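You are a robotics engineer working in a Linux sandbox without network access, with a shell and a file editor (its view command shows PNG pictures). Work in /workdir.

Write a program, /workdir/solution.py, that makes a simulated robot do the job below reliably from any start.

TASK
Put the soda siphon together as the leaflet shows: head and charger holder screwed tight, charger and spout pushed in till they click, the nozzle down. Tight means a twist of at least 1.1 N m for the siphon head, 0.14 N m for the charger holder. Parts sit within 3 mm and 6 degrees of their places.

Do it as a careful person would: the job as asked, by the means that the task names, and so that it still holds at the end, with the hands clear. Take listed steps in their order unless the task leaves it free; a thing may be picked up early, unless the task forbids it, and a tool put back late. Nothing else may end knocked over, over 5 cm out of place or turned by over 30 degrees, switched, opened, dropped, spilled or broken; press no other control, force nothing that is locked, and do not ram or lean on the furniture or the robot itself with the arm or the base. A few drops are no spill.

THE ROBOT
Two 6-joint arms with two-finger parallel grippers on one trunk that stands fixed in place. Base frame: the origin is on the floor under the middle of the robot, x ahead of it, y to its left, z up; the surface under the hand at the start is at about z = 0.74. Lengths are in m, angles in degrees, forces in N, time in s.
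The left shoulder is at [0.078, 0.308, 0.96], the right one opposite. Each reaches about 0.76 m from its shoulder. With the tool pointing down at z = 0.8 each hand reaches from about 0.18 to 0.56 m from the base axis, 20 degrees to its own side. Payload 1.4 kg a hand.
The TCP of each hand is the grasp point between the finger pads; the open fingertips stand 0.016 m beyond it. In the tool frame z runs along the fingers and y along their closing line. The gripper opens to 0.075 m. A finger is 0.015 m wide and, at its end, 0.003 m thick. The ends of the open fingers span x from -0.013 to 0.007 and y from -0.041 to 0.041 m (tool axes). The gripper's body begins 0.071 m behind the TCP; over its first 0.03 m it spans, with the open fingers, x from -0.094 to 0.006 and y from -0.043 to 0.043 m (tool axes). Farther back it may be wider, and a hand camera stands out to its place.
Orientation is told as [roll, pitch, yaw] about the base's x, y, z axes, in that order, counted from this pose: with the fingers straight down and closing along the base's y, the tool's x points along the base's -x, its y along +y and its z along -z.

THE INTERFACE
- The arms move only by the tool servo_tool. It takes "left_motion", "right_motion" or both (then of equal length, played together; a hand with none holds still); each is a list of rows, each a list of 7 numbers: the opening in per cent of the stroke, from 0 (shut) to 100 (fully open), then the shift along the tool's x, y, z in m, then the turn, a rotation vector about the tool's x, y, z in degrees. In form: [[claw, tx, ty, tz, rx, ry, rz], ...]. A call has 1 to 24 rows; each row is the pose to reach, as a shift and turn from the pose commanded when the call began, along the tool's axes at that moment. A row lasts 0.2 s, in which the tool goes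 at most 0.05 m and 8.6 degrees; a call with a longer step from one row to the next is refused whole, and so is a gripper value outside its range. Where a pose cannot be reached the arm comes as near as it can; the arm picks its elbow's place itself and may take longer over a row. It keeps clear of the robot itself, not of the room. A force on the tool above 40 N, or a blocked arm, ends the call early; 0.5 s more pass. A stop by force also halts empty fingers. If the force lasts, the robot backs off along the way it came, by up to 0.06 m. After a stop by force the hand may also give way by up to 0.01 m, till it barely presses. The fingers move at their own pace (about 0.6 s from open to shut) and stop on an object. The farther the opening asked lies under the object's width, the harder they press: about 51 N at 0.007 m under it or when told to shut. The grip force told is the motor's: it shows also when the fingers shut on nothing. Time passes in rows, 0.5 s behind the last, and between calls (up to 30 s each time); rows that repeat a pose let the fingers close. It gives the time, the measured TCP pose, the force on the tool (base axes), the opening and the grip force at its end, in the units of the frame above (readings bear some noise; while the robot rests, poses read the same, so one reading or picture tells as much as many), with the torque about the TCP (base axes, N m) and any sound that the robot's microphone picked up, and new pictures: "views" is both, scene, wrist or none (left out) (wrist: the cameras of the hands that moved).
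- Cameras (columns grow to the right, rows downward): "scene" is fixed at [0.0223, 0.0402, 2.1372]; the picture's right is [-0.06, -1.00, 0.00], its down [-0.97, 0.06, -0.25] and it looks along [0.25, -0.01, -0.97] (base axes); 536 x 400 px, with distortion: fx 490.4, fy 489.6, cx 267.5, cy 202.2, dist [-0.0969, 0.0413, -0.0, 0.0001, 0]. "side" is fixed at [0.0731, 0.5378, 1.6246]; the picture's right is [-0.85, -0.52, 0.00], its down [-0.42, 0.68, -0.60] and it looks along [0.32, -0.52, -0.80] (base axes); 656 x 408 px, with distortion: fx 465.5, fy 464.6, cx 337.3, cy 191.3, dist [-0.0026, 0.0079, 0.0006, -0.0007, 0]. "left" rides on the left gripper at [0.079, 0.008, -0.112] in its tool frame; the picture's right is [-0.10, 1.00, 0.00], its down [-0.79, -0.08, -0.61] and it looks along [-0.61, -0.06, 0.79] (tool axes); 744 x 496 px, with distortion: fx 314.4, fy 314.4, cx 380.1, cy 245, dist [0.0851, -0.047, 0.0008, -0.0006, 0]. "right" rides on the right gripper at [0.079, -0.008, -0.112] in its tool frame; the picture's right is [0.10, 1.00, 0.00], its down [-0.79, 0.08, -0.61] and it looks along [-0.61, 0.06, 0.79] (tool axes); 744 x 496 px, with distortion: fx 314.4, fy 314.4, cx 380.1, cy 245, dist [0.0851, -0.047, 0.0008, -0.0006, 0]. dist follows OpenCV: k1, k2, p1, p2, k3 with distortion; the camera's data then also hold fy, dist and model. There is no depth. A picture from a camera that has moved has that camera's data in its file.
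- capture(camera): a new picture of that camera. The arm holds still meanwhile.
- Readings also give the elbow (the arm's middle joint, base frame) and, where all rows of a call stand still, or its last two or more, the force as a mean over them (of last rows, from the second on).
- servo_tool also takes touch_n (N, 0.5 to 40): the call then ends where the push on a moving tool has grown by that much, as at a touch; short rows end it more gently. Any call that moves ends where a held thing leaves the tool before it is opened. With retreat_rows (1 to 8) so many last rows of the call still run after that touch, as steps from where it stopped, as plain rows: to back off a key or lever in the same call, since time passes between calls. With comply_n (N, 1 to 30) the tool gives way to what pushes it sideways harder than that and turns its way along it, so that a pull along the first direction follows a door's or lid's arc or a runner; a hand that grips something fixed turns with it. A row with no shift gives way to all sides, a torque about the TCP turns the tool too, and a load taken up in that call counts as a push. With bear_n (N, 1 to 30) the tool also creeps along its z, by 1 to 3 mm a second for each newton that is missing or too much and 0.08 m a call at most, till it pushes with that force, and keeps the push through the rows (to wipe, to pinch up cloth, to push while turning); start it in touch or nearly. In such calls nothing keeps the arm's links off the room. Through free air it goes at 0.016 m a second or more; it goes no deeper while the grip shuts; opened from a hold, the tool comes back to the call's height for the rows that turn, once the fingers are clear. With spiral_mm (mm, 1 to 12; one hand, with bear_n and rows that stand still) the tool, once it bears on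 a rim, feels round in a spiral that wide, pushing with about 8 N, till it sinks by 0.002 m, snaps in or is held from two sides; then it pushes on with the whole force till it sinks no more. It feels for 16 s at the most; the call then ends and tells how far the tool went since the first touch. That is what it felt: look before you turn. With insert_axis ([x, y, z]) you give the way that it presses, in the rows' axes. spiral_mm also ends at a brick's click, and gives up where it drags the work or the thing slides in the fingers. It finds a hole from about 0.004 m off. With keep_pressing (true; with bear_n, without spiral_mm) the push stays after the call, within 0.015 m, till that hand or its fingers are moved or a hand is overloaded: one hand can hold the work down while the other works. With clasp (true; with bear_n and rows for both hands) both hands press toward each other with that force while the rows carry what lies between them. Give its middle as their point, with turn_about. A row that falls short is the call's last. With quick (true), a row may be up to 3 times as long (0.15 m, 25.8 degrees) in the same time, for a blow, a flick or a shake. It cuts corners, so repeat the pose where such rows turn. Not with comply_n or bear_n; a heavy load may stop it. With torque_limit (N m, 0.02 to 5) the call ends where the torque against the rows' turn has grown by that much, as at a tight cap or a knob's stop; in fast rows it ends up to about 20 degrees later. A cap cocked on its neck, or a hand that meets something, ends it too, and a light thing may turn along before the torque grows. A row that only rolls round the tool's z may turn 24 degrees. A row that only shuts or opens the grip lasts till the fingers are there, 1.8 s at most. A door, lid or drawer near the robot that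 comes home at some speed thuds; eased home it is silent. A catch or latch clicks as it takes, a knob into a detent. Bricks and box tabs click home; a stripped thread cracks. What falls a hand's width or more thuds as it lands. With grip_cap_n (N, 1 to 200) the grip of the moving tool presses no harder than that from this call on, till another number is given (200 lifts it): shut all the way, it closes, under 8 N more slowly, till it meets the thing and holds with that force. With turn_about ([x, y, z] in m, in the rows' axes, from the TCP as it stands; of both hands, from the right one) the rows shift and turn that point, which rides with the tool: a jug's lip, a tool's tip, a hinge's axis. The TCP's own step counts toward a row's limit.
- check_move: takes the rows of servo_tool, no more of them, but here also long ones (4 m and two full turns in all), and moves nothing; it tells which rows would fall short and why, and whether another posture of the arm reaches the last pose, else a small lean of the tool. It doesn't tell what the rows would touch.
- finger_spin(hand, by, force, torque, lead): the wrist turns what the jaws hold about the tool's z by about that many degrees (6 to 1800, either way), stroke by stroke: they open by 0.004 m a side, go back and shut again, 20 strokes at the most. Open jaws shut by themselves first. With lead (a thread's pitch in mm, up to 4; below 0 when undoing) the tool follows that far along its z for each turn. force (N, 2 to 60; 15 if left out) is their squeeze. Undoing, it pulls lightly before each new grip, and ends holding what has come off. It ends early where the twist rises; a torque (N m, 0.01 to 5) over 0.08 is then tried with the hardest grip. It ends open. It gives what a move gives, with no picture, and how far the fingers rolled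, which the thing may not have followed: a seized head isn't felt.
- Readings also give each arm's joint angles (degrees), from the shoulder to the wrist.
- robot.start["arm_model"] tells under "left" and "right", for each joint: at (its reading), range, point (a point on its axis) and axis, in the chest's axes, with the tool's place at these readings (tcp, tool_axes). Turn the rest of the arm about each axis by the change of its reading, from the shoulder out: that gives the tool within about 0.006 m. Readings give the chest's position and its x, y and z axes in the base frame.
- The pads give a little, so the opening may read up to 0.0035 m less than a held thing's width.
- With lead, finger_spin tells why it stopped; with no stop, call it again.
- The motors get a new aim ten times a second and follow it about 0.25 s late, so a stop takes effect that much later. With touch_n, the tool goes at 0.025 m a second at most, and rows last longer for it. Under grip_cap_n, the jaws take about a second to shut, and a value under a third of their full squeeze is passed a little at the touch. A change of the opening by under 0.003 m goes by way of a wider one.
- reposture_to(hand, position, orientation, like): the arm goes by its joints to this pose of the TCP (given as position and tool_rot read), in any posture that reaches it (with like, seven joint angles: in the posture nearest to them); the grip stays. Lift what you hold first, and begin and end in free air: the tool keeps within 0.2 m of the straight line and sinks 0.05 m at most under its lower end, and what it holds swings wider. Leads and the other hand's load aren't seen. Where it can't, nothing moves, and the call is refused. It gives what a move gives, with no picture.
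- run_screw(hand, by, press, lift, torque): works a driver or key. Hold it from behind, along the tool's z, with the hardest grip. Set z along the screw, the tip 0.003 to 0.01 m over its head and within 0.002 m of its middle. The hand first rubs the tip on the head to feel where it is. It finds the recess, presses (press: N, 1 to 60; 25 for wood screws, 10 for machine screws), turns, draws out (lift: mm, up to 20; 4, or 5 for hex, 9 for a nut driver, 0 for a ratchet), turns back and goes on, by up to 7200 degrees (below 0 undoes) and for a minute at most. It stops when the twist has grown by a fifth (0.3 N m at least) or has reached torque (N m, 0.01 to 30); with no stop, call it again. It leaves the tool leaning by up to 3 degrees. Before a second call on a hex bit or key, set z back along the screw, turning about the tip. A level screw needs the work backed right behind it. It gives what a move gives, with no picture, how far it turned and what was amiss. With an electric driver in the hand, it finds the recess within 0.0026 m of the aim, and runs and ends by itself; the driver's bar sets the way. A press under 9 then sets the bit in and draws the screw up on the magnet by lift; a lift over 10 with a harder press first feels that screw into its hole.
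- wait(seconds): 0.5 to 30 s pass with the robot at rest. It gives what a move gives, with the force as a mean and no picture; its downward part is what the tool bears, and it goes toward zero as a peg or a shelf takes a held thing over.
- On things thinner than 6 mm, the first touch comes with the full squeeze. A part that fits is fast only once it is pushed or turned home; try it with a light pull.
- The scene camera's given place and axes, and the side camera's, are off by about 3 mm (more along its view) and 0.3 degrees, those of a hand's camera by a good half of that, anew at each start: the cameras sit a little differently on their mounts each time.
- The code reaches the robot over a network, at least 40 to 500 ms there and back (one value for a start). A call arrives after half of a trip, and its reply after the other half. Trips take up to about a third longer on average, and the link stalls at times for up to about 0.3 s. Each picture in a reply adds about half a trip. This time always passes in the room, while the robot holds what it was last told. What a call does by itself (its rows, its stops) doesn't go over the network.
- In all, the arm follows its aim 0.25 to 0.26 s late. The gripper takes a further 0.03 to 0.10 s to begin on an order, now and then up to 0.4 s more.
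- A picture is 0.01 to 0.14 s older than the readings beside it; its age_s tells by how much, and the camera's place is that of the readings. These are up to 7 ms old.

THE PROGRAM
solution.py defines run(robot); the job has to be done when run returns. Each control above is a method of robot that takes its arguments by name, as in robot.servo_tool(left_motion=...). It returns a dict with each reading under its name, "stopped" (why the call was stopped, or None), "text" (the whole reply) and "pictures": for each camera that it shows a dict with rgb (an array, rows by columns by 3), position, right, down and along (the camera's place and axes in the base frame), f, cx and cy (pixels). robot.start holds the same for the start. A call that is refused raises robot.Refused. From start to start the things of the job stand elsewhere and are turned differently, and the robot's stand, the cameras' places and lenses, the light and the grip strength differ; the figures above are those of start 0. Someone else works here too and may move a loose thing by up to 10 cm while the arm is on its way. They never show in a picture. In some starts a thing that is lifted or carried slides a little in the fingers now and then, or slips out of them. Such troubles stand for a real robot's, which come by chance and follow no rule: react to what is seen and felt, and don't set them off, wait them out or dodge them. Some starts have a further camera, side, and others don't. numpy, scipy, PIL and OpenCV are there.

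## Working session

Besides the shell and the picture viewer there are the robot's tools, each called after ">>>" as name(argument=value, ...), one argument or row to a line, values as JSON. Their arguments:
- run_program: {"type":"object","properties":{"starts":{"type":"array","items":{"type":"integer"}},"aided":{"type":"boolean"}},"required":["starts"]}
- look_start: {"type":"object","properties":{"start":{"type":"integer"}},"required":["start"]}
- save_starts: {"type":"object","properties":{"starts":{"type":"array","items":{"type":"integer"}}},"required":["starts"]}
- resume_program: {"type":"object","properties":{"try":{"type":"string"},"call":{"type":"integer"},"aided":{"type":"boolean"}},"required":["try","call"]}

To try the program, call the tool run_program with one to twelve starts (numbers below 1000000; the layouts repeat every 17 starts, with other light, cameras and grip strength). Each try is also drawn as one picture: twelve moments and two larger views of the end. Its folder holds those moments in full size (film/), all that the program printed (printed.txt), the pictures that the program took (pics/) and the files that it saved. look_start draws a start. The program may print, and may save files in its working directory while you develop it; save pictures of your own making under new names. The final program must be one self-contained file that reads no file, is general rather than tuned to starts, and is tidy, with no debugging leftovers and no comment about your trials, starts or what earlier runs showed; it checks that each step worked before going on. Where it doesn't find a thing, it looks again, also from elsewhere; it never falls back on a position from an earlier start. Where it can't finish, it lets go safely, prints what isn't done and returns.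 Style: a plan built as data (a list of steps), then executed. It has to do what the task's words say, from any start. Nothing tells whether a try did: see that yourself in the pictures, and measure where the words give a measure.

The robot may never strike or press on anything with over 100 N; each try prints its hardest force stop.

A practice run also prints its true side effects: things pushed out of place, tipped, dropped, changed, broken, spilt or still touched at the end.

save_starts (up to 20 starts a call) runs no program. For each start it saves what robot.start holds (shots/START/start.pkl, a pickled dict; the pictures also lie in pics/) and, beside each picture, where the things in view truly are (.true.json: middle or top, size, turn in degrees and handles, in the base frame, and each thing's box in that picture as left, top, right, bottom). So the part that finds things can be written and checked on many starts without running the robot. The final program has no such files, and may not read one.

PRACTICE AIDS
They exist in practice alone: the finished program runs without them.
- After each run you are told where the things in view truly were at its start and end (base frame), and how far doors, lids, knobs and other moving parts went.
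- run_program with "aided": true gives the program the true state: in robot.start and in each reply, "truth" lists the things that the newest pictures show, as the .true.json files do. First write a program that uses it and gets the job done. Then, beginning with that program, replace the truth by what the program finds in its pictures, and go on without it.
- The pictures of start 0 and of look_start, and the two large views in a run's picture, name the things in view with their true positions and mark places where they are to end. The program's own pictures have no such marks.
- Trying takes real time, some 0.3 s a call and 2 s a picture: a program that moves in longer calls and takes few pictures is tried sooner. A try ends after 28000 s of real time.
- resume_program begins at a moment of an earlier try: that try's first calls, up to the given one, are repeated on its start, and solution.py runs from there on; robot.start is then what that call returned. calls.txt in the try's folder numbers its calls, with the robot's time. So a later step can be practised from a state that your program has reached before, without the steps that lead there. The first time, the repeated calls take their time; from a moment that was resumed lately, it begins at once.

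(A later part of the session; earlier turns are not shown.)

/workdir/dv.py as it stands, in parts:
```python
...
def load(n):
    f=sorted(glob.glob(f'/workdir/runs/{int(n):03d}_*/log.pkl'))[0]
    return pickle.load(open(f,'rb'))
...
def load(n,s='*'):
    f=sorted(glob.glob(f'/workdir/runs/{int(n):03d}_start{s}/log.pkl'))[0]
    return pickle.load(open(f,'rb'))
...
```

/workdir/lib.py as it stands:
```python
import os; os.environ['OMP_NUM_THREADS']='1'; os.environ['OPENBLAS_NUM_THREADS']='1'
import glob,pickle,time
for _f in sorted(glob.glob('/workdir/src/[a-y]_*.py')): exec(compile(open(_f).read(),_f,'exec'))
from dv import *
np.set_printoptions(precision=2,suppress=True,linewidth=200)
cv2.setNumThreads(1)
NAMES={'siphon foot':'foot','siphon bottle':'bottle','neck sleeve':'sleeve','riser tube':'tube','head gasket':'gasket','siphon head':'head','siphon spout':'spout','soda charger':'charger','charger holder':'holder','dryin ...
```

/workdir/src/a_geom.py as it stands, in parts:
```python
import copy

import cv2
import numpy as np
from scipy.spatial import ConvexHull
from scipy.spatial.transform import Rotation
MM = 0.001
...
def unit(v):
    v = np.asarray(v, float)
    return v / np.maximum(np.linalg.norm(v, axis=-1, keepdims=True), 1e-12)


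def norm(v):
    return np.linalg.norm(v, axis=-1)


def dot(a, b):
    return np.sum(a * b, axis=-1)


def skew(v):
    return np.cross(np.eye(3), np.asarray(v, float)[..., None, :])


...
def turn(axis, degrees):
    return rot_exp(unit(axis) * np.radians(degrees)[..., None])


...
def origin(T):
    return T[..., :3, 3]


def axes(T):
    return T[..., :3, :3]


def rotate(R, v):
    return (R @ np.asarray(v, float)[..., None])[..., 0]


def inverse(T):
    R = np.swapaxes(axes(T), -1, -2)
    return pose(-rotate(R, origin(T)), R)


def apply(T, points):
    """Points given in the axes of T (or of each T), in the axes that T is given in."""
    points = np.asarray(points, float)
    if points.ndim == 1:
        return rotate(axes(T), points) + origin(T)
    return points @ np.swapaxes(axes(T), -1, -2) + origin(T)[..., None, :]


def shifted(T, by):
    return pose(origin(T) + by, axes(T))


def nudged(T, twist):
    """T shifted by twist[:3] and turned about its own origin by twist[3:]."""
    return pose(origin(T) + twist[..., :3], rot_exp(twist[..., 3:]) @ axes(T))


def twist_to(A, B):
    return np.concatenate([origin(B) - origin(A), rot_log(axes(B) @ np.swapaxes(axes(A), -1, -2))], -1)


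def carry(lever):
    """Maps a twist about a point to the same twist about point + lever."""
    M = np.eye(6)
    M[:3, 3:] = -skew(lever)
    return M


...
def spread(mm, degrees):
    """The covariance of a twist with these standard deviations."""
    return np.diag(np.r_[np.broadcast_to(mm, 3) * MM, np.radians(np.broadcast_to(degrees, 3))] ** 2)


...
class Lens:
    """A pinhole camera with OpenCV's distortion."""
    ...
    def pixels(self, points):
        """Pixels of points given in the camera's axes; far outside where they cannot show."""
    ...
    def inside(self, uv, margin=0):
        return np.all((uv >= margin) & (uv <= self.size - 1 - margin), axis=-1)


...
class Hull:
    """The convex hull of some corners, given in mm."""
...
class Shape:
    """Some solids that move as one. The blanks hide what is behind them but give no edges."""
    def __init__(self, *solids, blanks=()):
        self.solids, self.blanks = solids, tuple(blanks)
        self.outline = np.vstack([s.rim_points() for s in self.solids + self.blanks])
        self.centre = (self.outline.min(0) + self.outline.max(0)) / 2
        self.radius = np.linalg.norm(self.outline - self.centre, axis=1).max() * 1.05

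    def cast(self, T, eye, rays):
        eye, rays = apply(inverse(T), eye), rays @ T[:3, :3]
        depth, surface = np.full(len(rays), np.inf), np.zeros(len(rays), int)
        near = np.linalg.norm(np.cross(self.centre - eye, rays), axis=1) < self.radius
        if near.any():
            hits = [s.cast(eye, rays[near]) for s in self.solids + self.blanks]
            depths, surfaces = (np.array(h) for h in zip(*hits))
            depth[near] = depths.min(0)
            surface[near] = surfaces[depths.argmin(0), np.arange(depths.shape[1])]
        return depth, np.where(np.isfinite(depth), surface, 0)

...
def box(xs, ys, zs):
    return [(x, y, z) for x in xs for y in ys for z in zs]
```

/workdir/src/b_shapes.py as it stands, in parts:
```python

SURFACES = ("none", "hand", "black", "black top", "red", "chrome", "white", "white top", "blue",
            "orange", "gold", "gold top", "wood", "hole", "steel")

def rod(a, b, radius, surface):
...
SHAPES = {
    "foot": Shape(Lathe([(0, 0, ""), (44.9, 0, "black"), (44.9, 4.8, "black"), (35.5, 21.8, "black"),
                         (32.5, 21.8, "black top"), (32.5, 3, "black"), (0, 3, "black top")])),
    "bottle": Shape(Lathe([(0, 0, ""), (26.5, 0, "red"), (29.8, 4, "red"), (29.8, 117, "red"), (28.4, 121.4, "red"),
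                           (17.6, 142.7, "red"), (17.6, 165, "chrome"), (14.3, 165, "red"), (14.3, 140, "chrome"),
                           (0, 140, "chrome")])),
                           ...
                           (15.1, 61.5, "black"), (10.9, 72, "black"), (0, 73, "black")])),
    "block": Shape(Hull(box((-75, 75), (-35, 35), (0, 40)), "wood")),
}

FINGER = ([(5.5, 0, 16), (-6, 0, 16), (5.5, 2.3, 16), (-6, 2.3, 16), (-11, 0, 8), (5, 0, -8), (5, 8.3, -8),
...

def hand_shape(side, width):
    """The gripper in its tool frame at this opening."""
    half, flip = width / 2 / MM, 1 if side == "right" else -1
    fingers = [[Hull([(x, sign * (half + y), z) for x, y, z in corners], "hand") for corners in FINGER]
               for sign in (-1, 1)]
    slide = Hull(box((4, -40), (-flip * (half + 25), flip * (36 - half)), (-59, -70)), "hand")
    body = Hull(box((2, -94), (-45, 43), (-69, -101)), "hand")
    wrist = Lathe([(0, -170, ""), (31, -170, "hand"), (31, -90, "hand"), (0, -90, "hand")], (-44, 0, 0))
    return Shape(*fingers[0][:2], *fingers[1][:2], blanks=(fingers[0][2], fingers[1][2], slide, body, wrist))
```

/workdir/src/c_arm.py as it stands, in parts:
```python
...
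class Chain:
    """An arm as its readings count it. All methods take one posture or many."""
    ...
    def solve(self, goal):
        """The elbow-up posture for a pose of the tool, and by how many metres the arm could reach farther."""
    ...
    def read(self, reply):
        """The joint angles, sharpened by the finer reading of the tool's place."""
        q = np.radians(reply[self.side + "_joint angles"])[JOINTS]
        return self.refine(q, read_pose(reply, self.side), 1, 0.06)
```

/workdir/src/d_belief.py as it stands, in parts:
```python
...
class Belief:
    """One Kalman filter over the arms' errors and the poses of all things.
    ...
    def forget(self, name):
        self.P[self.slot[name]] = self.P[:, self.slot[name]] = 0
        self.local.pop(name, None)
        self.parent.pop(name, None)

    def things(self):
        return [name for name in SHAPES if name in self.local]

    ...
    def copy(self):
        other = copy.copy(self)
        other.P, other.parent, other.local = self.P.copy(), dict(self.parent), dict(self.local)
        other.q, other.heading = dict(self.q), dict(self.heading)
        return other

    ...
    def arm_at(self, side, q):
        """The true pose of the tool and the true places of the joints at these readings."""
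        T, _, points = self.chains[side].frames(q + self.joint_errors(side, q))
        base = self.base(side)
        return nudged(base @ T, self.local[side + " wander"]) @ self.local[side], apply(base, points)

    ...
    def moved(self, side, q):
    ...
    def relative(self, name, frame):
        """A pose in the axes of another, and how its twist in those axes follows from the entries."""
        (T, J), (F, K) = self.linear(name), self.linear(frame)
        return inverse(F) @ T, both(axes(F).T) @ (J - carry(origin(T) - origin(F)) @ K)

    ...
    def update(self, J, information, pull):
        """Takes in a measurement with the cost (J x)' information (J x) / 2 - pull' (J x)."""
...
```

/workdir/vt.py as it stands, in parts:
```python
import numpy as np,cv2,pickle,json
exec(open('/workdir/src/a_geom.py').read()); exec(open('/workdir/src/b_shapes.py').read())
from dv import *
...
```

```bash
cd /workdir; python3 - <<'E'
s=open('src/b_shapes.py').read()
s=s.replace('''    "block": Shape(Hull(box((-75, 75), (-35, 35), (0, 40)), "wood")),
''','''    "block": Shape(Hull(box((-75, 75), (-35, 35), (0, 40)), "wood")),
    "leaflet": Shape(blanks=[Hull(box((0, 170), (-212, 212), (0,)) + box((165,), (-212, 212), (255,)), "paper")]),
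''')
s=s.replace('''"orange", "gold", "gold top", "wood", "hole", "steel")
''','''"orange", "gold", "gold top", "wood", "hole", "paper")

''')
s=s.replace('def hand_shape(','@functools.lru_cache(maxsize=16)\ndef hand_shape(')
open('src/b_shapes.py','w').write(s)
s=open('src/a_geom.py').read()
s=s.replace('import copy\n','import copy\nimport functools\nimport itertools\n')
s=s.replace('from scipy.spatial import','from numpy.lib.stride_tricks import sliding_window_view\nfrom scipy.spatial import')
s=s.replace('np.linalg.norm(self.outline - self.centre, axis=1)','norm(self.outline - self.centre)').replace('np.linalg.norm(np.cross(self.centre - eye, rays), axis=1)','norm(np.cross(self.centre - eye, rays))')
open('src/a_geom.py','w').write(s)
E
cat > src/e_vision.py <<'E'


# ---------------------------------------------------------------- seeing

def ramp(x, zero, one):
    return np.clip((x - zero) / (one - zero), 0, 1)


# How well a colour suits a surface, from its brightness v and its green and blue shares g and b; the table is 1.
COLOURS = {
    "black": lambda v, g, b: ramp(v, 0.7, 0.42) * ramp(b, 0.55, 0.75) * ramp(b, 1.6, 1.3),
    "red": lambda v, g, b: ramp(g, 0.78, 0.58) * ramp(b - g, -0.16, -0.08),
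    "orange": lambda v, g, b: ramp(g, 0.74, 0.62) * ramp(b - g, -0.08, -0.16) * ramp(v, 0.4, 0.7),
    "gold": lambda v, g, b: ramp(g, 0.58, 0.68) * ramp(b - g, -0.2, -0.38),
    "wood": lambda v, g, b: ramp(g, 0.58, 0.68) * ramp(b - g, -0.07, -0.16) * ramp(b - g, -0.48, -0.36),
    "blue": lambda v, g, b: ramp(b, 1.25, 1.7),
    "white top": lambda v, g, b: ramp(v, 0.95, 1.3) * ramp(b, 0.65, 0.8) * ramp(b, 1.4, 1.2),
    "white": lambda v, g, b: ramp(v, 0.2, 0.4) * ramp(b, 0.65, 0.8) * ramp(b, 1.4, 1.2),
}
LOOKS_LIKE = {"hand": "black", "black top": "black", "hole": "black", "gold top": "gold", "paper": "white top"}
PALETTE = [LOOKS_LIKE.get(s, s) for s in SURFACES]
NONE, HAND = SURFACES.index("none"), SURFACES.index("hand")


def sample(image, uv):
    """Bilinear samples at an array of pixels with three dimensions."""
    uv = uv.astype(np.float32)
    return cv2.remap(image, uv[..., 0], uv[..., 1], cv2.INTER_LINEAR, borderMode=cv2.BORDER_REPLICATE)


def windows(image, uv, reach):
    """The square patches around some pixels."""
    margin = reach + 4
    u, v = np.round(uv).astype(int).T + 4
    low, high = np.array([v.min(), u.min()]), np.array([v.max(), u.max()]) + 2 * reach + 1
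    patch = cv2.copyMakeBorder(image, *[margin] * 4, cv2.BORDER_CONSTANT)[low[0]:high[0], low[1]:high[1]]
    return sliding_window_view(patch, (2 * reach + 1,) * 2)[v - low[0], u - low[1]]


class View:
    """A hand camera's picture, with its colours told against the table's."""

    def __init__(self, side, picture, grey):
        self.side, self.camera, self.lens = side, side + " camera", Lens(picture)
        self.image = picture["rgb"].astype(np.float32) / np.float32(grey)
        self.maps = {}

    def colour(self, name):
        if "shares" not in self.maps:
            red, green, blue = cv2.split(cv2.GaussianBlur(self.image, (0, 0), 0.7))
            self.maps["shares"] = (np.maximum(np.maximum(red, green), blue), (green + 0.05) / (red + 0.05),
                                   (blue + 0.05) / (red + 0.05))
        if name not in self.maps:
            self.maps[name] = COLOURS[name](*self.maps["shares"])
        return self.maps[name]

    def edges(self):
        """Each pixel's edge strength times the cosine and the sine of twice its direction."""
        if "edges" not in self.maps:
            tone = cv2.GaussianBlur(np.sqrt(self.image + 0.05), (0, 0), 0.8)
            gx, gy = cv2.Sobel(tone, -1, 1, 0, scale=0.125), cv2.Sobel(tone, -1, 0, 1, scale=0.125)
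            xx, yy, xy = (cv2.transform(a * b, np.ones((1, 3))) for a, b in ((gx, gx), (gy, gy), (gx, gy)))
            size = np.sqrt(xx + yy) + 1e-6
            gain = 1 / (size * (size + 0.025))
            self.maps["edges"] = ((xx - yy) * gain, 2 * xy * gain)
        return self.maps["edges"]

    def suits(self, outline, fetch):
        """How well the colours on both sides suit each point of an outline; fetch(map, points, side) reads a map."""
        result = None
        for a, b in set(zip(outline.inner, outline.outer)):
            chosen, weight = np.flatnonzero((outline.inner == a) & (outline.outer == b)), np.float32(1)
            for own, far, side in ((PALETTE[a], PALETTE[b], -1), (PALETTE[b], PALETTE[a], 1)):
                if own in COLOURS:
                    weight = weight * (0.2 + 0.8 * fetch(self.colour(own), chosen, side))
                elif own == "none" and far in COLOURS and far != "white":
                    weight = weight * (1 - 0.7 * fetch(self.colour(far), chosen, side))
            if np.ndim(weight):
                result = np.ones((len(outline.uv),) + weight.shape[1:], np.float32) if result is None else result
                result[chosen] = weight
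        return 1 if result is None else result


def scenery(belief, widths, camera, without=()):
    """All known shapes with their poses in a camera's axes."""
    back = inverse(belief.pose(camera))
    shapes = {name: SHAPES[name] for name in belief.things()}
    shapes.update({side: hand_shape(side, round(widths[side], 4)) for side in SIDES})
    return {name: (shape, back @ belief.pose(name)) for name, shape in shapes.items() if name not in without}


def cast(scene, rays):
    """Distance, surface and the number in the scene of what each ray from the camera meets first."""
    depth, surface, number = np.full(len(rays), np.inf), np.zeros(len(rays), int), np.full(len(rays), -1)
    for i, (shape, T) in enumerate(scene):
        d, s = shape.cast(T, np.zeros(3), rays)
        nearer = d < depth
        depth[nearer], surface[nearer], number[nearer] = d[nearer], s[nearer], i
    return depth, surface, number


class Outline:
    """The visible edges of a shape whose pose T is given in the camera's axes."""

    def __init__(self, shape, T, lens, others, count=150):
        self.lens, self.points, self.share = lens, np.zeros((0, 3)), 0.0
        distance = max(norm(apply(T, shape.centre)), 0.06)
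        spacing = max(2.5 * distance / lens.f[0], shape.radius / 25)
        points, tangents = shape.edges(origin(inverse(T)), spacing)
        seen, along = apply(T, points), tangents @ axes(T).T
        across = np.cross(unit(seen), along)
        keep = lens.inside(lens.pixels(seen), 4) & (norm(across) > 0.1)
        if not keep.any():
            return
        points, tangents, seen, across = points[keep], tangents[keep], seen[keep], unit(across[keep])
        aside = across * 0.25 * distance / lens.f[0]
        rays = unit(np.vstack([seen - aside, seen + aside]))
        depth, surface = (a.reshape(2, -1) for a in shape.cast(T, np.zeros(3), rays))
        own = (depth.max(0) > norm(seen) - MM) & (surface[0] != surface[1])
        points, tangents, seen, across = points[own], tangents[own], seen[own], across[own]
        depth, surface = depth[:, own], surface[:, own]
        wide = aside[own] * 6
        near, behind, _ = (a.reshape(2, -1) for a in cast(others, unit(np.vstack([seen - wide, seen + wide]))))
        surface = np.where((near < depth - MM) & (surface == NONE), behind, surface)
        looks = np.array(PALETTE)[surface]
        clear = (near.min(0) > norm(seen) - 3 * MM) & ~((looks[0] == looks[1]) & (behind == HAND).any(0))
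        self.share = clear.sum() / max(len(clear), 1) * keep.mean()
        self.length = clear.sum() * spacing * lens.f[0] / distance
        chosen = np.flatnonzero(clear)
        chosen = chosen[np.unique(np.linspace(0, len(chosen) - 1, min(count, len(chosen))).round().astype(int))]
        self.points, self.tangents = points[chosen], tangents[chosen]
        self.inner, self.outer = surface[:, chosen]
        self.across = across[chosen] @ axes(T)
        self.place(T)

    def place(self, T):
        """Projects the same points for another pose: pixels, normals, and pixels per twist."""
        seen = apply(T, self.points)
        self.uv = self.lens.pixels(seen)
        by_shift = np.stack([self.lens.pixels(seen + 1e-5 * e) - self.uv for e in np.eye(3)], -1) / 1e-5
        tangent = unit(rotate(by_shift, self.tangents @ axes(T).T))
        normal = tangent[:, ::-1] * [-1, 1]
        self.normal = normal * np.where(dot(normal, rotate(by_shift, self.across @ axes(T).T)) < 0, -1, 1)[:, None]
        self.by_twist = np.concatenate([by_shift, -by_shift @ skew(seen - origin(T))], -1)
        self.normal_by_twist = np.einsum("ni,nij->nj", self.normal, self.by_twist)


class Match:
    """A shape fitted to a picture. The pose is prior + root @ z, so z counts standard deviations."""

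    def __init__(self, view, shape, prior, cov, others):
        self.view, self.shape, self.prior, self.others = view, shape, prior, others
        values, vectors = np.linalg.eigh(cov + spread(0.3, 0.2))
        self.root = vectors * np.sqrt(values)
        self.z, self.support, self.outline = np.zeros(6), 0.0, None

    def pose(self):
        return nudged(self.prior, self.root @ self.z)

    def draw(self):
        self.outline = Outline(self.shape, self.pose(), self.view.lens, self.others)
        return len(self.outline.points) >= 12 and self.view.lens.inside(self.outline.uv).all()

    def blur(self):
        """How many pixels the prior leaves open."""
        return np.sqrt((norm(self.outline.by_twist @ self.root) ** 2).mean(0).max())

    def scan(self, reach, bends=True):
        """Tries all shifts within reach for a few changes of size and tilt, and keeps the best."""
        line, view = self.outline, self.view
        field = line.by_twist @ self.root
        mean = field.mean(0)
        still = np.linalg.svd(mean)[2][2:].T
        _, sizes, ways = np.linalg.svd(line.normal_by_twist @ self.root @ still, full_matrices=False)
        steps = np.minimum(2.0 * sizes[:3] / np.sqrt(len(field)) / 1.3, [5, 2, 1] if bends else 0).astype(int)
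        trials = np.array(list(itertools.product(*(np.arange(-n, n + 1) * 2.2 / (n + 0.3) for n in steps))))
        trials = trials[norm(trials) < 2.9] @ ways[:3] @ still.T
        offsets = np.clip(np.round(np.einsum("nij,tj->tni", field, trials)), -25, 25).astype(int)
        slack = np.abs(offsets).max()
        angle = 2 * np.arctan2(line.normal[:, 1], line.normal[:, 0]).astype(np.float32)[:, None, None]
        cos, sin = (windows(m, line.uv, reach + slack) for m in view.edges())
        response = np.maximum(cos * np.cos(angle) + sin * np.sin(angle), 0) * view.suits(
            line, lambda m, i, side: windows(m, line.uv[i] + 2 * side * line.normal[i], reach + slack))
        response = cv2.dilate(response.reshape(-1, response.shape[2]), np.ones((3, 3))).reshape(response.shape)
        patches = sliding_window_view(response, (2 * reach + 1,) * 2, axis=(1, 2))
        shifts = np.stack(np.meshgrid(*[np.arange(-reach, reach + 1)] * 2), -1) @ np.linalg.pinv(mean).T
        best = -np.inf
        for trial, offset in zip(trials, offsets + slack):
            fit = cv2.blur(patches[np.arange(len(offset)), offset[:, 1], offset[:, 0]].mean(0), (2, 2), anchor=(0, 0))
            score = fit - dot(self.z + trial + shifts, self.z + trial + shifts) / 150
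            if score.max() > best:
                best, at = score.max(), np.unravel_index(score.argmax(), score.shape)
                z, self.support = self.z + trial + shifts[at], fit[at]
        self.z = z

    def probe(self, reach):
        """The distance along each normal to the likeliest edge, and how good that edge is."""
        line, view = self.outline, self.view
        s = np.arange(-reach - 1.25, reach + 1.3, 0.5)
        path = line.uv[:, None] + s[:, None] * line.normal[:, None]
        beside = (line.normal[:, ::-1] * [-1, 1])[:, None]
        profile = sum(sample(view.image, path + k * beside) for k in (-1, 0, 1)) / 3
        step = norm(profile[:, 3:] - profile[:, :-3])
        s, path = (s[3:] + s[:-3]) / 2, (path[:, 3:] + path[:, :-3]) / 2
        angle = 2 * np.arctan2(line.normal[:, 1], line.normal[:, 0])[:, None]
        cos, sin = (sample(m, path) for m in view.edges())
        good = np.maximum(cos * np.cos(angle) + sin * np.sin(angle), 0) * view.suits(
            line, lambda m, i, side: sample(m, path[i] + 2 * side * line.normal[i, None]))
        peak = (step[:, 1:-1] >= step[:, 2:]) & (step[:, 1:-1] > step[:, :-2])
        score = peak * good[:, 1:-1] * np.sqrt(step[:, 1:-1]) * np.exp(-0.5 * (s[1:-1] / (0.8 * reach)) ** 2)
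        rows, i = np.arange(len(score)), score.argmax(1) + 1
        a, b, c = step[rows, i - 1], step[rows, i], step[rows, i + 1]
        found = score.max(1) > 0
        return np.where(found, s[i] + 0.25 * (a - c) / np.minimum(a - 2 * b + c, -1e-6), 0), found * good[rows, i]

    def settle(self, reach):
        """One round of robust least squares on the edges near the outline."""
        self.outline.place(self.pose())
        gap, good = self.probe(reach)
        J = self.outline.normal_by_twist
        A, start = J @ self.root, self.z
        trust = good * min(1.0, self.outline.length / 6 / len(gap)) / max(0.5, reach / 3) ** 2
        for _ in range(5):
            miss = gap - A @ (self.z - start)
            weight = trust / (1 + (miss / (reach / 3)) ** 2)
            self.z = np.linalg.solve(A.T @ (weight[:, None] * A) + np.eye(6), A.T @ (weight * (gap + A @ start)))
        self.support = float(np.mean(good * ramp(np.abs(gap - A @ (self.z - start)), 1.6, 0.6)))
        self.information, self.pull = J.T @ (weight[:, None] * J), J.T @ (weight * (gap + A @ start))

    def find(self, guess=None, reach=70):
        """Looks near the guess, or as far around the prior as that leaves open. False if the shape is out of view."""
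        if guess is not None:
            self.z = np.linalg.solve(self.root, twist_to(self.prior, guess))
        if not self.draw():
            return False
        if self.blur() > 1.2:
            self.scan(int(min(3.5 * self.blur() + 2, reach)))
        return True

    def polish(self):
        for reaches in ((4, 3), (2, 1.5, 1.5)):
            if not self.draw():
                self.support = 0.0
                return
            for reach in reaches:
                self.settle(reach)

    def evidence(self):
        """The fit as information, no surer than shapes and lenses allow."""
        T = self.pose()
        middle = apply(T, self.outline.points.mean(0))
        floor = spread(0.12 + 0.7 * norm(middle), 0.3)
        floor[:3, :3] += np.outer(middle, middle) * 0.005 ** 2
        M = carry(origin(T) - middle)
        soften = np.linalg.inv(np.eye(6) + self.information @ M @ floor @ M.T)
        return soften @ self.information, soften @ self.pull
E
cat > src/f_find.py <<'E'


# ---------------------------------------------------------------- finding the things

BENCH = ((0.13, 0.64), (-0.58, 0.48))
LYING = turn(Y, 86)
# name: its colour, the middle of that colour in the thing (mm), half its width (mm), turns to try (degrees)
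MARKS = {
    "bottle": ("red", (0, 0, 70), 30, [0]),
    "gasket": ("orange", (0, 0, 4), 14, [0]),
    "foot": ("black", (0, 0, 10), 40, [0]),
    "block": ("wood", (0, 0, 28), 45, range(0, 180, 20)),
    "tube": ("blue", (0, 0, 148), 11, range(0, 360, 15)),
    "sleeve": ("white top", (0, 0, 56), 15, [0]),
    "holder": ("black", (0, 0, 40), 16, [0]),
    "charger": ("gold", (0, 0, 38), 10, [0]),
    "head": ("gold", (52, 0, 50), 9, range(0, 360, 20)),
    "spout": ("black", (-18, 0, 0), 10, range(0, 360, 20)),
}
ENOUGH = {"bottle": 0.4, "gasket": 0.4, "foot": 0.35, "block": 0.35, "tube": 0.3, "sleeve": 0.35, "holder": 0.4,
          "charger": 0.35, "head": 0.3, "spout": 0.3, "left": 0.3, "right": 0.3}


def resting_poses(name):
    """The ways a thing may rest, as poses over the point (0, 0) of the table, with how far each may be off."""
    turns = MARKS[name][3]
    free = np.ptp(turns) / len(turns)
    if name == "tube":
        ways = [(pose((0, 0, 4 * MM), LYING), spread((60, 60, 0.7), (0.5, 0.5, free))),
                (pose((0, 0, 8 * MM), turn(Y, 21)), spread((60, 60, 5), (6, 6, 6)))]
    elif name == "spout":
        ways = [(pose((0, 0, 47.4 * MM)), spread((60, 60, 1.5), (3, 2, free)))]
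    else:
        ways = [(np.eye(4), spread((60, 60, 0.1), (0.1, 0.1, free)))]
    return [(pose((0, 0, TABLE), turn(Z, yaw)) @ T, cov) for T, cov in ways for yaw in turns]


def patches_of(view, camera, scene, colour, height, size, count):
    """Places at this height over the table where the picture shows an unexplained patch of a colour."""
    cell = 3 * MM
    grid = np.stack(np.meshgrid(*(np.arange(*span, cell) for span in BENCH), [height]), -1)[:, :, 0]
    seen = apply(inverse(camera), grid)
    uv = view.lens.pixels(seen)
    level = sample(view.colour(colour), uv) * view.lens.inside(uv)
    lit = level > 0.1
    depth, surface, _ = cast(scene, unit(seen[lit]))
    level[lit] *= (depth > norm(seen[lit]) - 15 * MM) & (np.array(PALETTE)[surface] != colour)
    scale = size * MM / cell
    blob = cv2.GaussianBlur(level, (0, 0), 0.6 * scale) - 0.9 * cv2.GaussianBlur(level, (0, 0), 1.8 * scale)
    peaks = (blob >= cv2.dilate(blob, np.ones((2 * int(scale) + 1,) * 2))) & (blob > 0.1)
    return grid[peaks][np.argsort(-blob[peaks])[:count]]


class Eyes:
    """Keeps the belief in step with the hand cameras' pictures."""

    def __init__(self, belief, widths):
        self.belief, self.widths = belief, widths
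        self.grey = {}

    def view(self, side, picture):
        if side not in self.grey:
            self.learn_grey(side, [(self.belief.pose(side + " camera"), picture)])
        return View(side, picture, self.grey[side])

    def learn_grey(self, side, shots):
        """The table's colour in this camera: the middle of the brighter half of the table's middle."""
        grid = np.stack(np.meshgrid(np.linspace(0.2, 0.46, 40), np.linspace(-0.3, 0.2, 60), [TABLE]), -1).reshape(-1, 3)
        colours = []
        for camera, picture in shots:
            lens = Lens(picture)
            uv = lens.pixels(apply(inverse(camera), grid))
            u, v = uv[lens.inside(uv) & (uv[:, 1] < 200)].astype(int).T
            colours.append(picture["rgb"][v, u])
        colours = np.vstack(colours).astype(float) + 1
        shade = colours / colours.mean(1, keepdims=True)
        self.grey[side] = np.median(shade, 0) * np.percentile(colours.mean(1), 60)

    def match(self, view, name, belief=None):
        belief = belief or self.belief
        scene = scenery(belief, self.widths, view.camera)
        shape, _ = scene.pop(name)
        prior, J = belief.relative(name, view.camera)
        match = Match(view, shape, prior, J @ belief.P @ J.T, list(scene.values()))
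        match.name, match.J = name, J
        return match

    def accept(self, match):
        self.belief.update(match.J, *match.evidence())

    def track(self, view, name):
        """Refines a known thing. True if it is seen, False if it should show but does not, else None."""
        match = self.match(view, name)
        if not match.find() or match.outline.share < 0.25:
            return None
        plain = match.outline.share > 0.6 and match.blur() < 20
        match.polish()
        self.note(view, match)
        if match.support > ENOUGH[name] and match.outline.share > 0.2 and norm(match.z) < 5.5:
            self.accept(match)
            return True
        return False if plain else None

    def note(self, view, match):
        pass

    def candidates(self, view, name, near=None):
        """The best fit for each likely place of a thing that rests on the table, best first."""
        colour, mark, size, _ = MARKS[name]
        belief = self.belief.copy()
        belief.forget(name)
        camera, scene = belief.pose(view.camera), list(scenery(belief, self.widths, view.camera).values())
        found = []
        for height, ways in itertools.groupby(resting_poses(name), lambda w: round(apply(w[0], np.array(mark) * MM)[2], 3)):
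            ways = list(ways)
            for place in patches_of(view, camera, scene, colour, height, size, 3):
                if near is not None and norm((place - near)[:2]) > 0.17:
                    continue
                trials = []
                for T, cov in ways:
                    belief.put(name, shifted(T, place - apply(T, np.array(mark) * MM)), cov)
                    match = self.match(view, name, belief)
                    match.start = belief.local[name], cov
                    if match.draw() and match.outline.share > 0.45:
                        reach = int(4 + (0.5 * size + 3) * MM * view.lens.f[0] / norm(place - origin(camera)))
                        match.scan(reach, bends=len(ways) == 1)
                        trials.append(match)
                trials = sorted(trials, key=lambda m: -m.support)[:3]
                for match in trials:
                    if match.draw():
                        match.scan(5)
                    match.polish()
                trials = [m for m in trials if m.support > 0 and m.outline.share > 0.45]
                found += sorted(trials, key=lambda m: -m.support)[:1]
        return sorted(found, key=lambda m: -m.support)

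    def adopt(self, match):
        self.belief.put(match.name, *match.start)
        self.accept(match)
E
cat > t3.py <<'E'
from lib import *
import sys
def tpos(things):
    return {NAMES[t['name']]:t for t in things if t['name'] in NAMES}
def shots(s,run=6):
    st,log=load(run,s); ch={h:Chain(st,h) for h in SIDES}
    out=[]
    for n,t,k,o in log:
        for h,p in o.get('pictures',{}).items():
            if h in SIDES: out.append((h,p,{g:ch[g].read(o) for g in SIDES},o))
    T={}
    for o in [st]+[l[3] for l in log]: T.update(tpos(o.get('truth',[])))
    return st,ch,out,T
if __name__=='__main__':
  for s in map(int,sys.argv[1:]):
    st,ch,S,T=shots(s); b=Belief(ch); W={h:0.075 for h in SIDES}; e=Eyes(b,W)
    for h in SIDES: e.learn_grey(h,[(b.arm_at(h,q[h])[0]@MOUNTS[h],p) for g,p,q,o in S if g==h])
    print('==',s,e.grey)
    for i,(h,p,q,o) in enumerate(S):
        for g in SIDES: b.moved(g,q[g])
        v=e.view(h,p); line=''; t0=time.time()
        for n in MARKS:
            for m in e.candidates(v,n)[:2]:
                c=apply(b.pose(v.camera)@m.pose(),SHAPES[n].centre); d=norm(c[:2]-T[n]['centre'][:2])
                line+=f" {n[:4]}{'+' if d<0.07 else '-'}{m.support:.2f}"
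        print(i,h[0],f'{time.time()-t0:.1f}s',line)
E
python3 t3.py 4 7
```

```text
== 4 {'left': array([164.64, 155.27, 141.04]), 'right': array([162.66, 151.93, 138.31])}
0 r 4.8s  bott+0.26 bott+0.23 foot+0.65 foot-0.11 bloc+0.72 bloc-0.32 tube+0.58 tube-0.29 slee-0.17 slee-0.16 hold+0.72 hold-0.37 char+0.61 char-0.23 head+0.53 head-0.17 spou-0.30 spou-0.26
1 r 5.1s  bott-0.04 foot+0.69 foot-0.13 bloc+0.34 bloc-0.29 tube+0.58 tube-0.32 slee-0.16 slee-0.15 hold-0.21 hold-0.11 char+0.50 char-0.26 head+0.51 head-0.16 spou+0.39 spou-0.31
2 r 3.8s  bott-0.10 gask+0.56 foot+0.74 foot-0.14 bloc-0.31 bloc-0.24 slee-0.12 slee-0.10 hold-0.10 hold-0.01 char+0.56 char-0.46 head+0.58 head-0.17 spou-0.26 spou-0.22
3 r 4.2s  bott-0.16 bott-0.10 gask+0.59 foot+0.70 foot-0.14 bloc+0.29 bloc-0.29 tube+0.65 tube-0.10 slee-0.15 slee-0.13 hold-0.32 hold-0.14 char+0.58 char-0.17 head+0.49 head-0.18 spou-0.41 spou-0.36
4 l 4.1s  bott-0.04 gask+0.71 foot+0.68 foot-0.13 bloc-0.14 bloc-0.11 slee-0.21 slee-0.17 hold-0.15 hold-0.08 char+0.62 char-0.17 head-0.18 head-0.14 spou-0.41 spou-0.31
5 l 3.3s  bott+0.61 bott-0.02 foot-0.06 bloc-0.33 bloc-0.10 slee-0.24 slee-0.21 hold-0.18 hold-0.13 char-0.24 char-0.22 head-0.19 head-0.16 spou-0.26 spou-0.21
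6 l 4.8s  bott+0.57 bott-0.02 gask-0.04 foot+0.70 foot-0.16 bloc-0.36 bloc-0.36 tube+0.55 tube+0.52 slee-0.14 slee-0.13 hold-0.15 hold-0.14 char+0.49 char-0.17 head+0.46 head-0.17 spou+0.39 spou+0.38
7 l 5.5s  bott+0.73 gask+0.70 gask-0.06 foot+0.67 foot-0.15 bloc+0.67 bloc-0.34 tube+0.64 tube-0.19 slee-0.16 slee-0.15 hold+0.81 hold-0.16 char-0.20 char-0.15 head+0.48 head-0.14 spou-0.38 spou+0.36
== 7 {'left': array([179.21, 176.06, 164.63]), 'right': array([165.93, 161.41, 150.52])}
0 r 7.4s  gask+0.43 foot-0.14 foot-0.06 bloc+0.63 bloc-0.31 tube+0.62 tube+0.53 slee-0.21 slee-0.19 hold+0.76 hold-0.59 char+0.65 char-0.15 head+0.45 head-0.32 spou-0.28 spou-0.25
1 r 3.3s  bott-0.03 foot-0.25 foot-0.14 bloc+0.56 bloc-0.31 slee-0.17 slee-0.14 hold-0.23 hold-0.15 char+0.53 char-0.32 head+0.36 head-0.15 spou+0.61 spou-0.26
2 r 5.2s  bott+0.47 bott+0.22 gask+0.50 foot-0.18 foot-0.14 bloc-0.54 bloc-0.27 slee-0.18 slee-0.10 hold-0.18 hold-0.09 char+0.50 char-0.15 head+0.50 head-0.13 spou-0.36 spou-0.19
3 r 6.1s  bott-0.06 gask+0.62 foot+0.45 foot-0.12 bloc+0.69 bloc-0.43 tube+0.67 tube+0.52 slee-0.14 slee-0.10 hold-0.27 hold-0.26 char+0.59 char-0.18 head-0.13 head-0.12 spou-0.30 spou-0.22
4 l 5.5s  bott+0.64 gask+0.63 foot+0.67 foot-0.17 bloc-0.15 bloc-0.11 tube+0.52 tube+0.32 slee-0.12 slee-0.11 hold-0.39 hold-0.16 char+0.72 char+0.72 head+0.47 head-0.16 spou-0.32 spou-0.23
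5 l 3.6s  bott+0.57 bott-0.08 foot+0.69 foot-0.10 bloc-0.14 bloc-0.09 slee-0.15 slee-0.15 hold-0.24 hold-0.16 char-0.21 char-0.16 head+0.50 head-0.16 spou-0.32 spou-0.21
6 l 6.0s  bott+0.60 bott-0.16 foot+0.70 foot-0.15 bloc+0.39 bloc-0.37 tube+0.50 tube+0.27 slee-0.14 slee-0.10 hold+0.80 hold+0.41 char+0.63 char-0.18 head+0.56 head-0.14 spou-0.43 spou-0.30
7 l 6.4s  bott+0.56 bott+0.17 gask+0.73 foot-0.08 bloc+0.71 bloc-0.39 tube+0.67 tube+0.42 slee-0.14 slee-0.10 hold+0.84 hold-0.24 char-0.17 char-0.13 head+0.49 head-0.15 spou-0.34 spou-0.33
```

```bash
cd /workdir; python3 -m cProfile -s tottime t3.py 4 | sed -n 10,40p | cut -c1-150
```

```text
         14367270 function calls (14345806 primitive calls) in 52.627 seconds

   Ordered by: internal time

   ncalls  tottime  percall  cumtime  percall filename:lineno(function)
    17535    4.071    0.000    4.071    0.000 {copyMakeBorder}
   407862    3.791    0.000    3.791    0.000 {method 'reduce' of 'numpy.ufunc' objects}
     9058    3.239    0.000    4.133    0.000 a_geom.py:171(cast)
     1910    2.469    0.001   16.904    0.009 e_vision.py:168(scan)
     6249    2.157    0.000    4.941    0.001 a_geom.py:191(edges)
    23525    1.983    0.000    3.444    0.000 a_geom.py:229(cast)
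    17535    1.726    0.000    8.659    0.000 e_vision.py:31(windows)
    21526    1.646    0.000    2.177    0.000 a_geom.py:131(pixels)
    53111    1.523    0.000    4.598    0.000 numeric.py:1556(cross)
     3810    1.455    0.000    8.598    0.002 e_vision.py:68(suits)
   359554    1.151    0.000    1.761    0.000 numeric.py:1420(normalize_axis_tuple)
     8474    0.934    0.000   10.410    0.001 a_geom.py:254(cast)
   124217    0.918    0.000    1.803    0.000 _linalg.py:2623(norm)
    19445    0.844    0.000    2.452    0.000 _stride_tricks_impl.py:119(sliding_window_view)
     2766    0.805    0.000   19.737    0.007 e_vision.py:105(__init__)
   159333    0.757    0.000    2.721    0.000 numeric.py:1482(moveaxis)
    15566    0.688    0.000    0.937    0.000 c_arm.py:33(frames)
    19445    0.678    0.000    0.833    0.000 _stride_tricks_impl.py:37(as_strided)
     4666    0.529    0.000    3.170    0.001 e_vision.py:136(place)
    23121    0.519    0.000    0.519    0.000 {remap}
    75401    0.505    0.000    1.439    0.000 a_geom.py:17(unit)
   219782    0.493    0.000    0.493    0.000 {method 'astype' of 'numpy.ndarray' objects}
    34401    0.486    0.000    0.715    0.000 function_base.py:26(linspace)
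     1900    0.470    0.000    1.932    0.001 e_vision.py:196(probe)
     5735    0.442    0.000    0.592    0.000 _linalg.py:1689(svd)
    35251    0.430    0.000    0.666    0.000 a_geom.py:79(apply)
```

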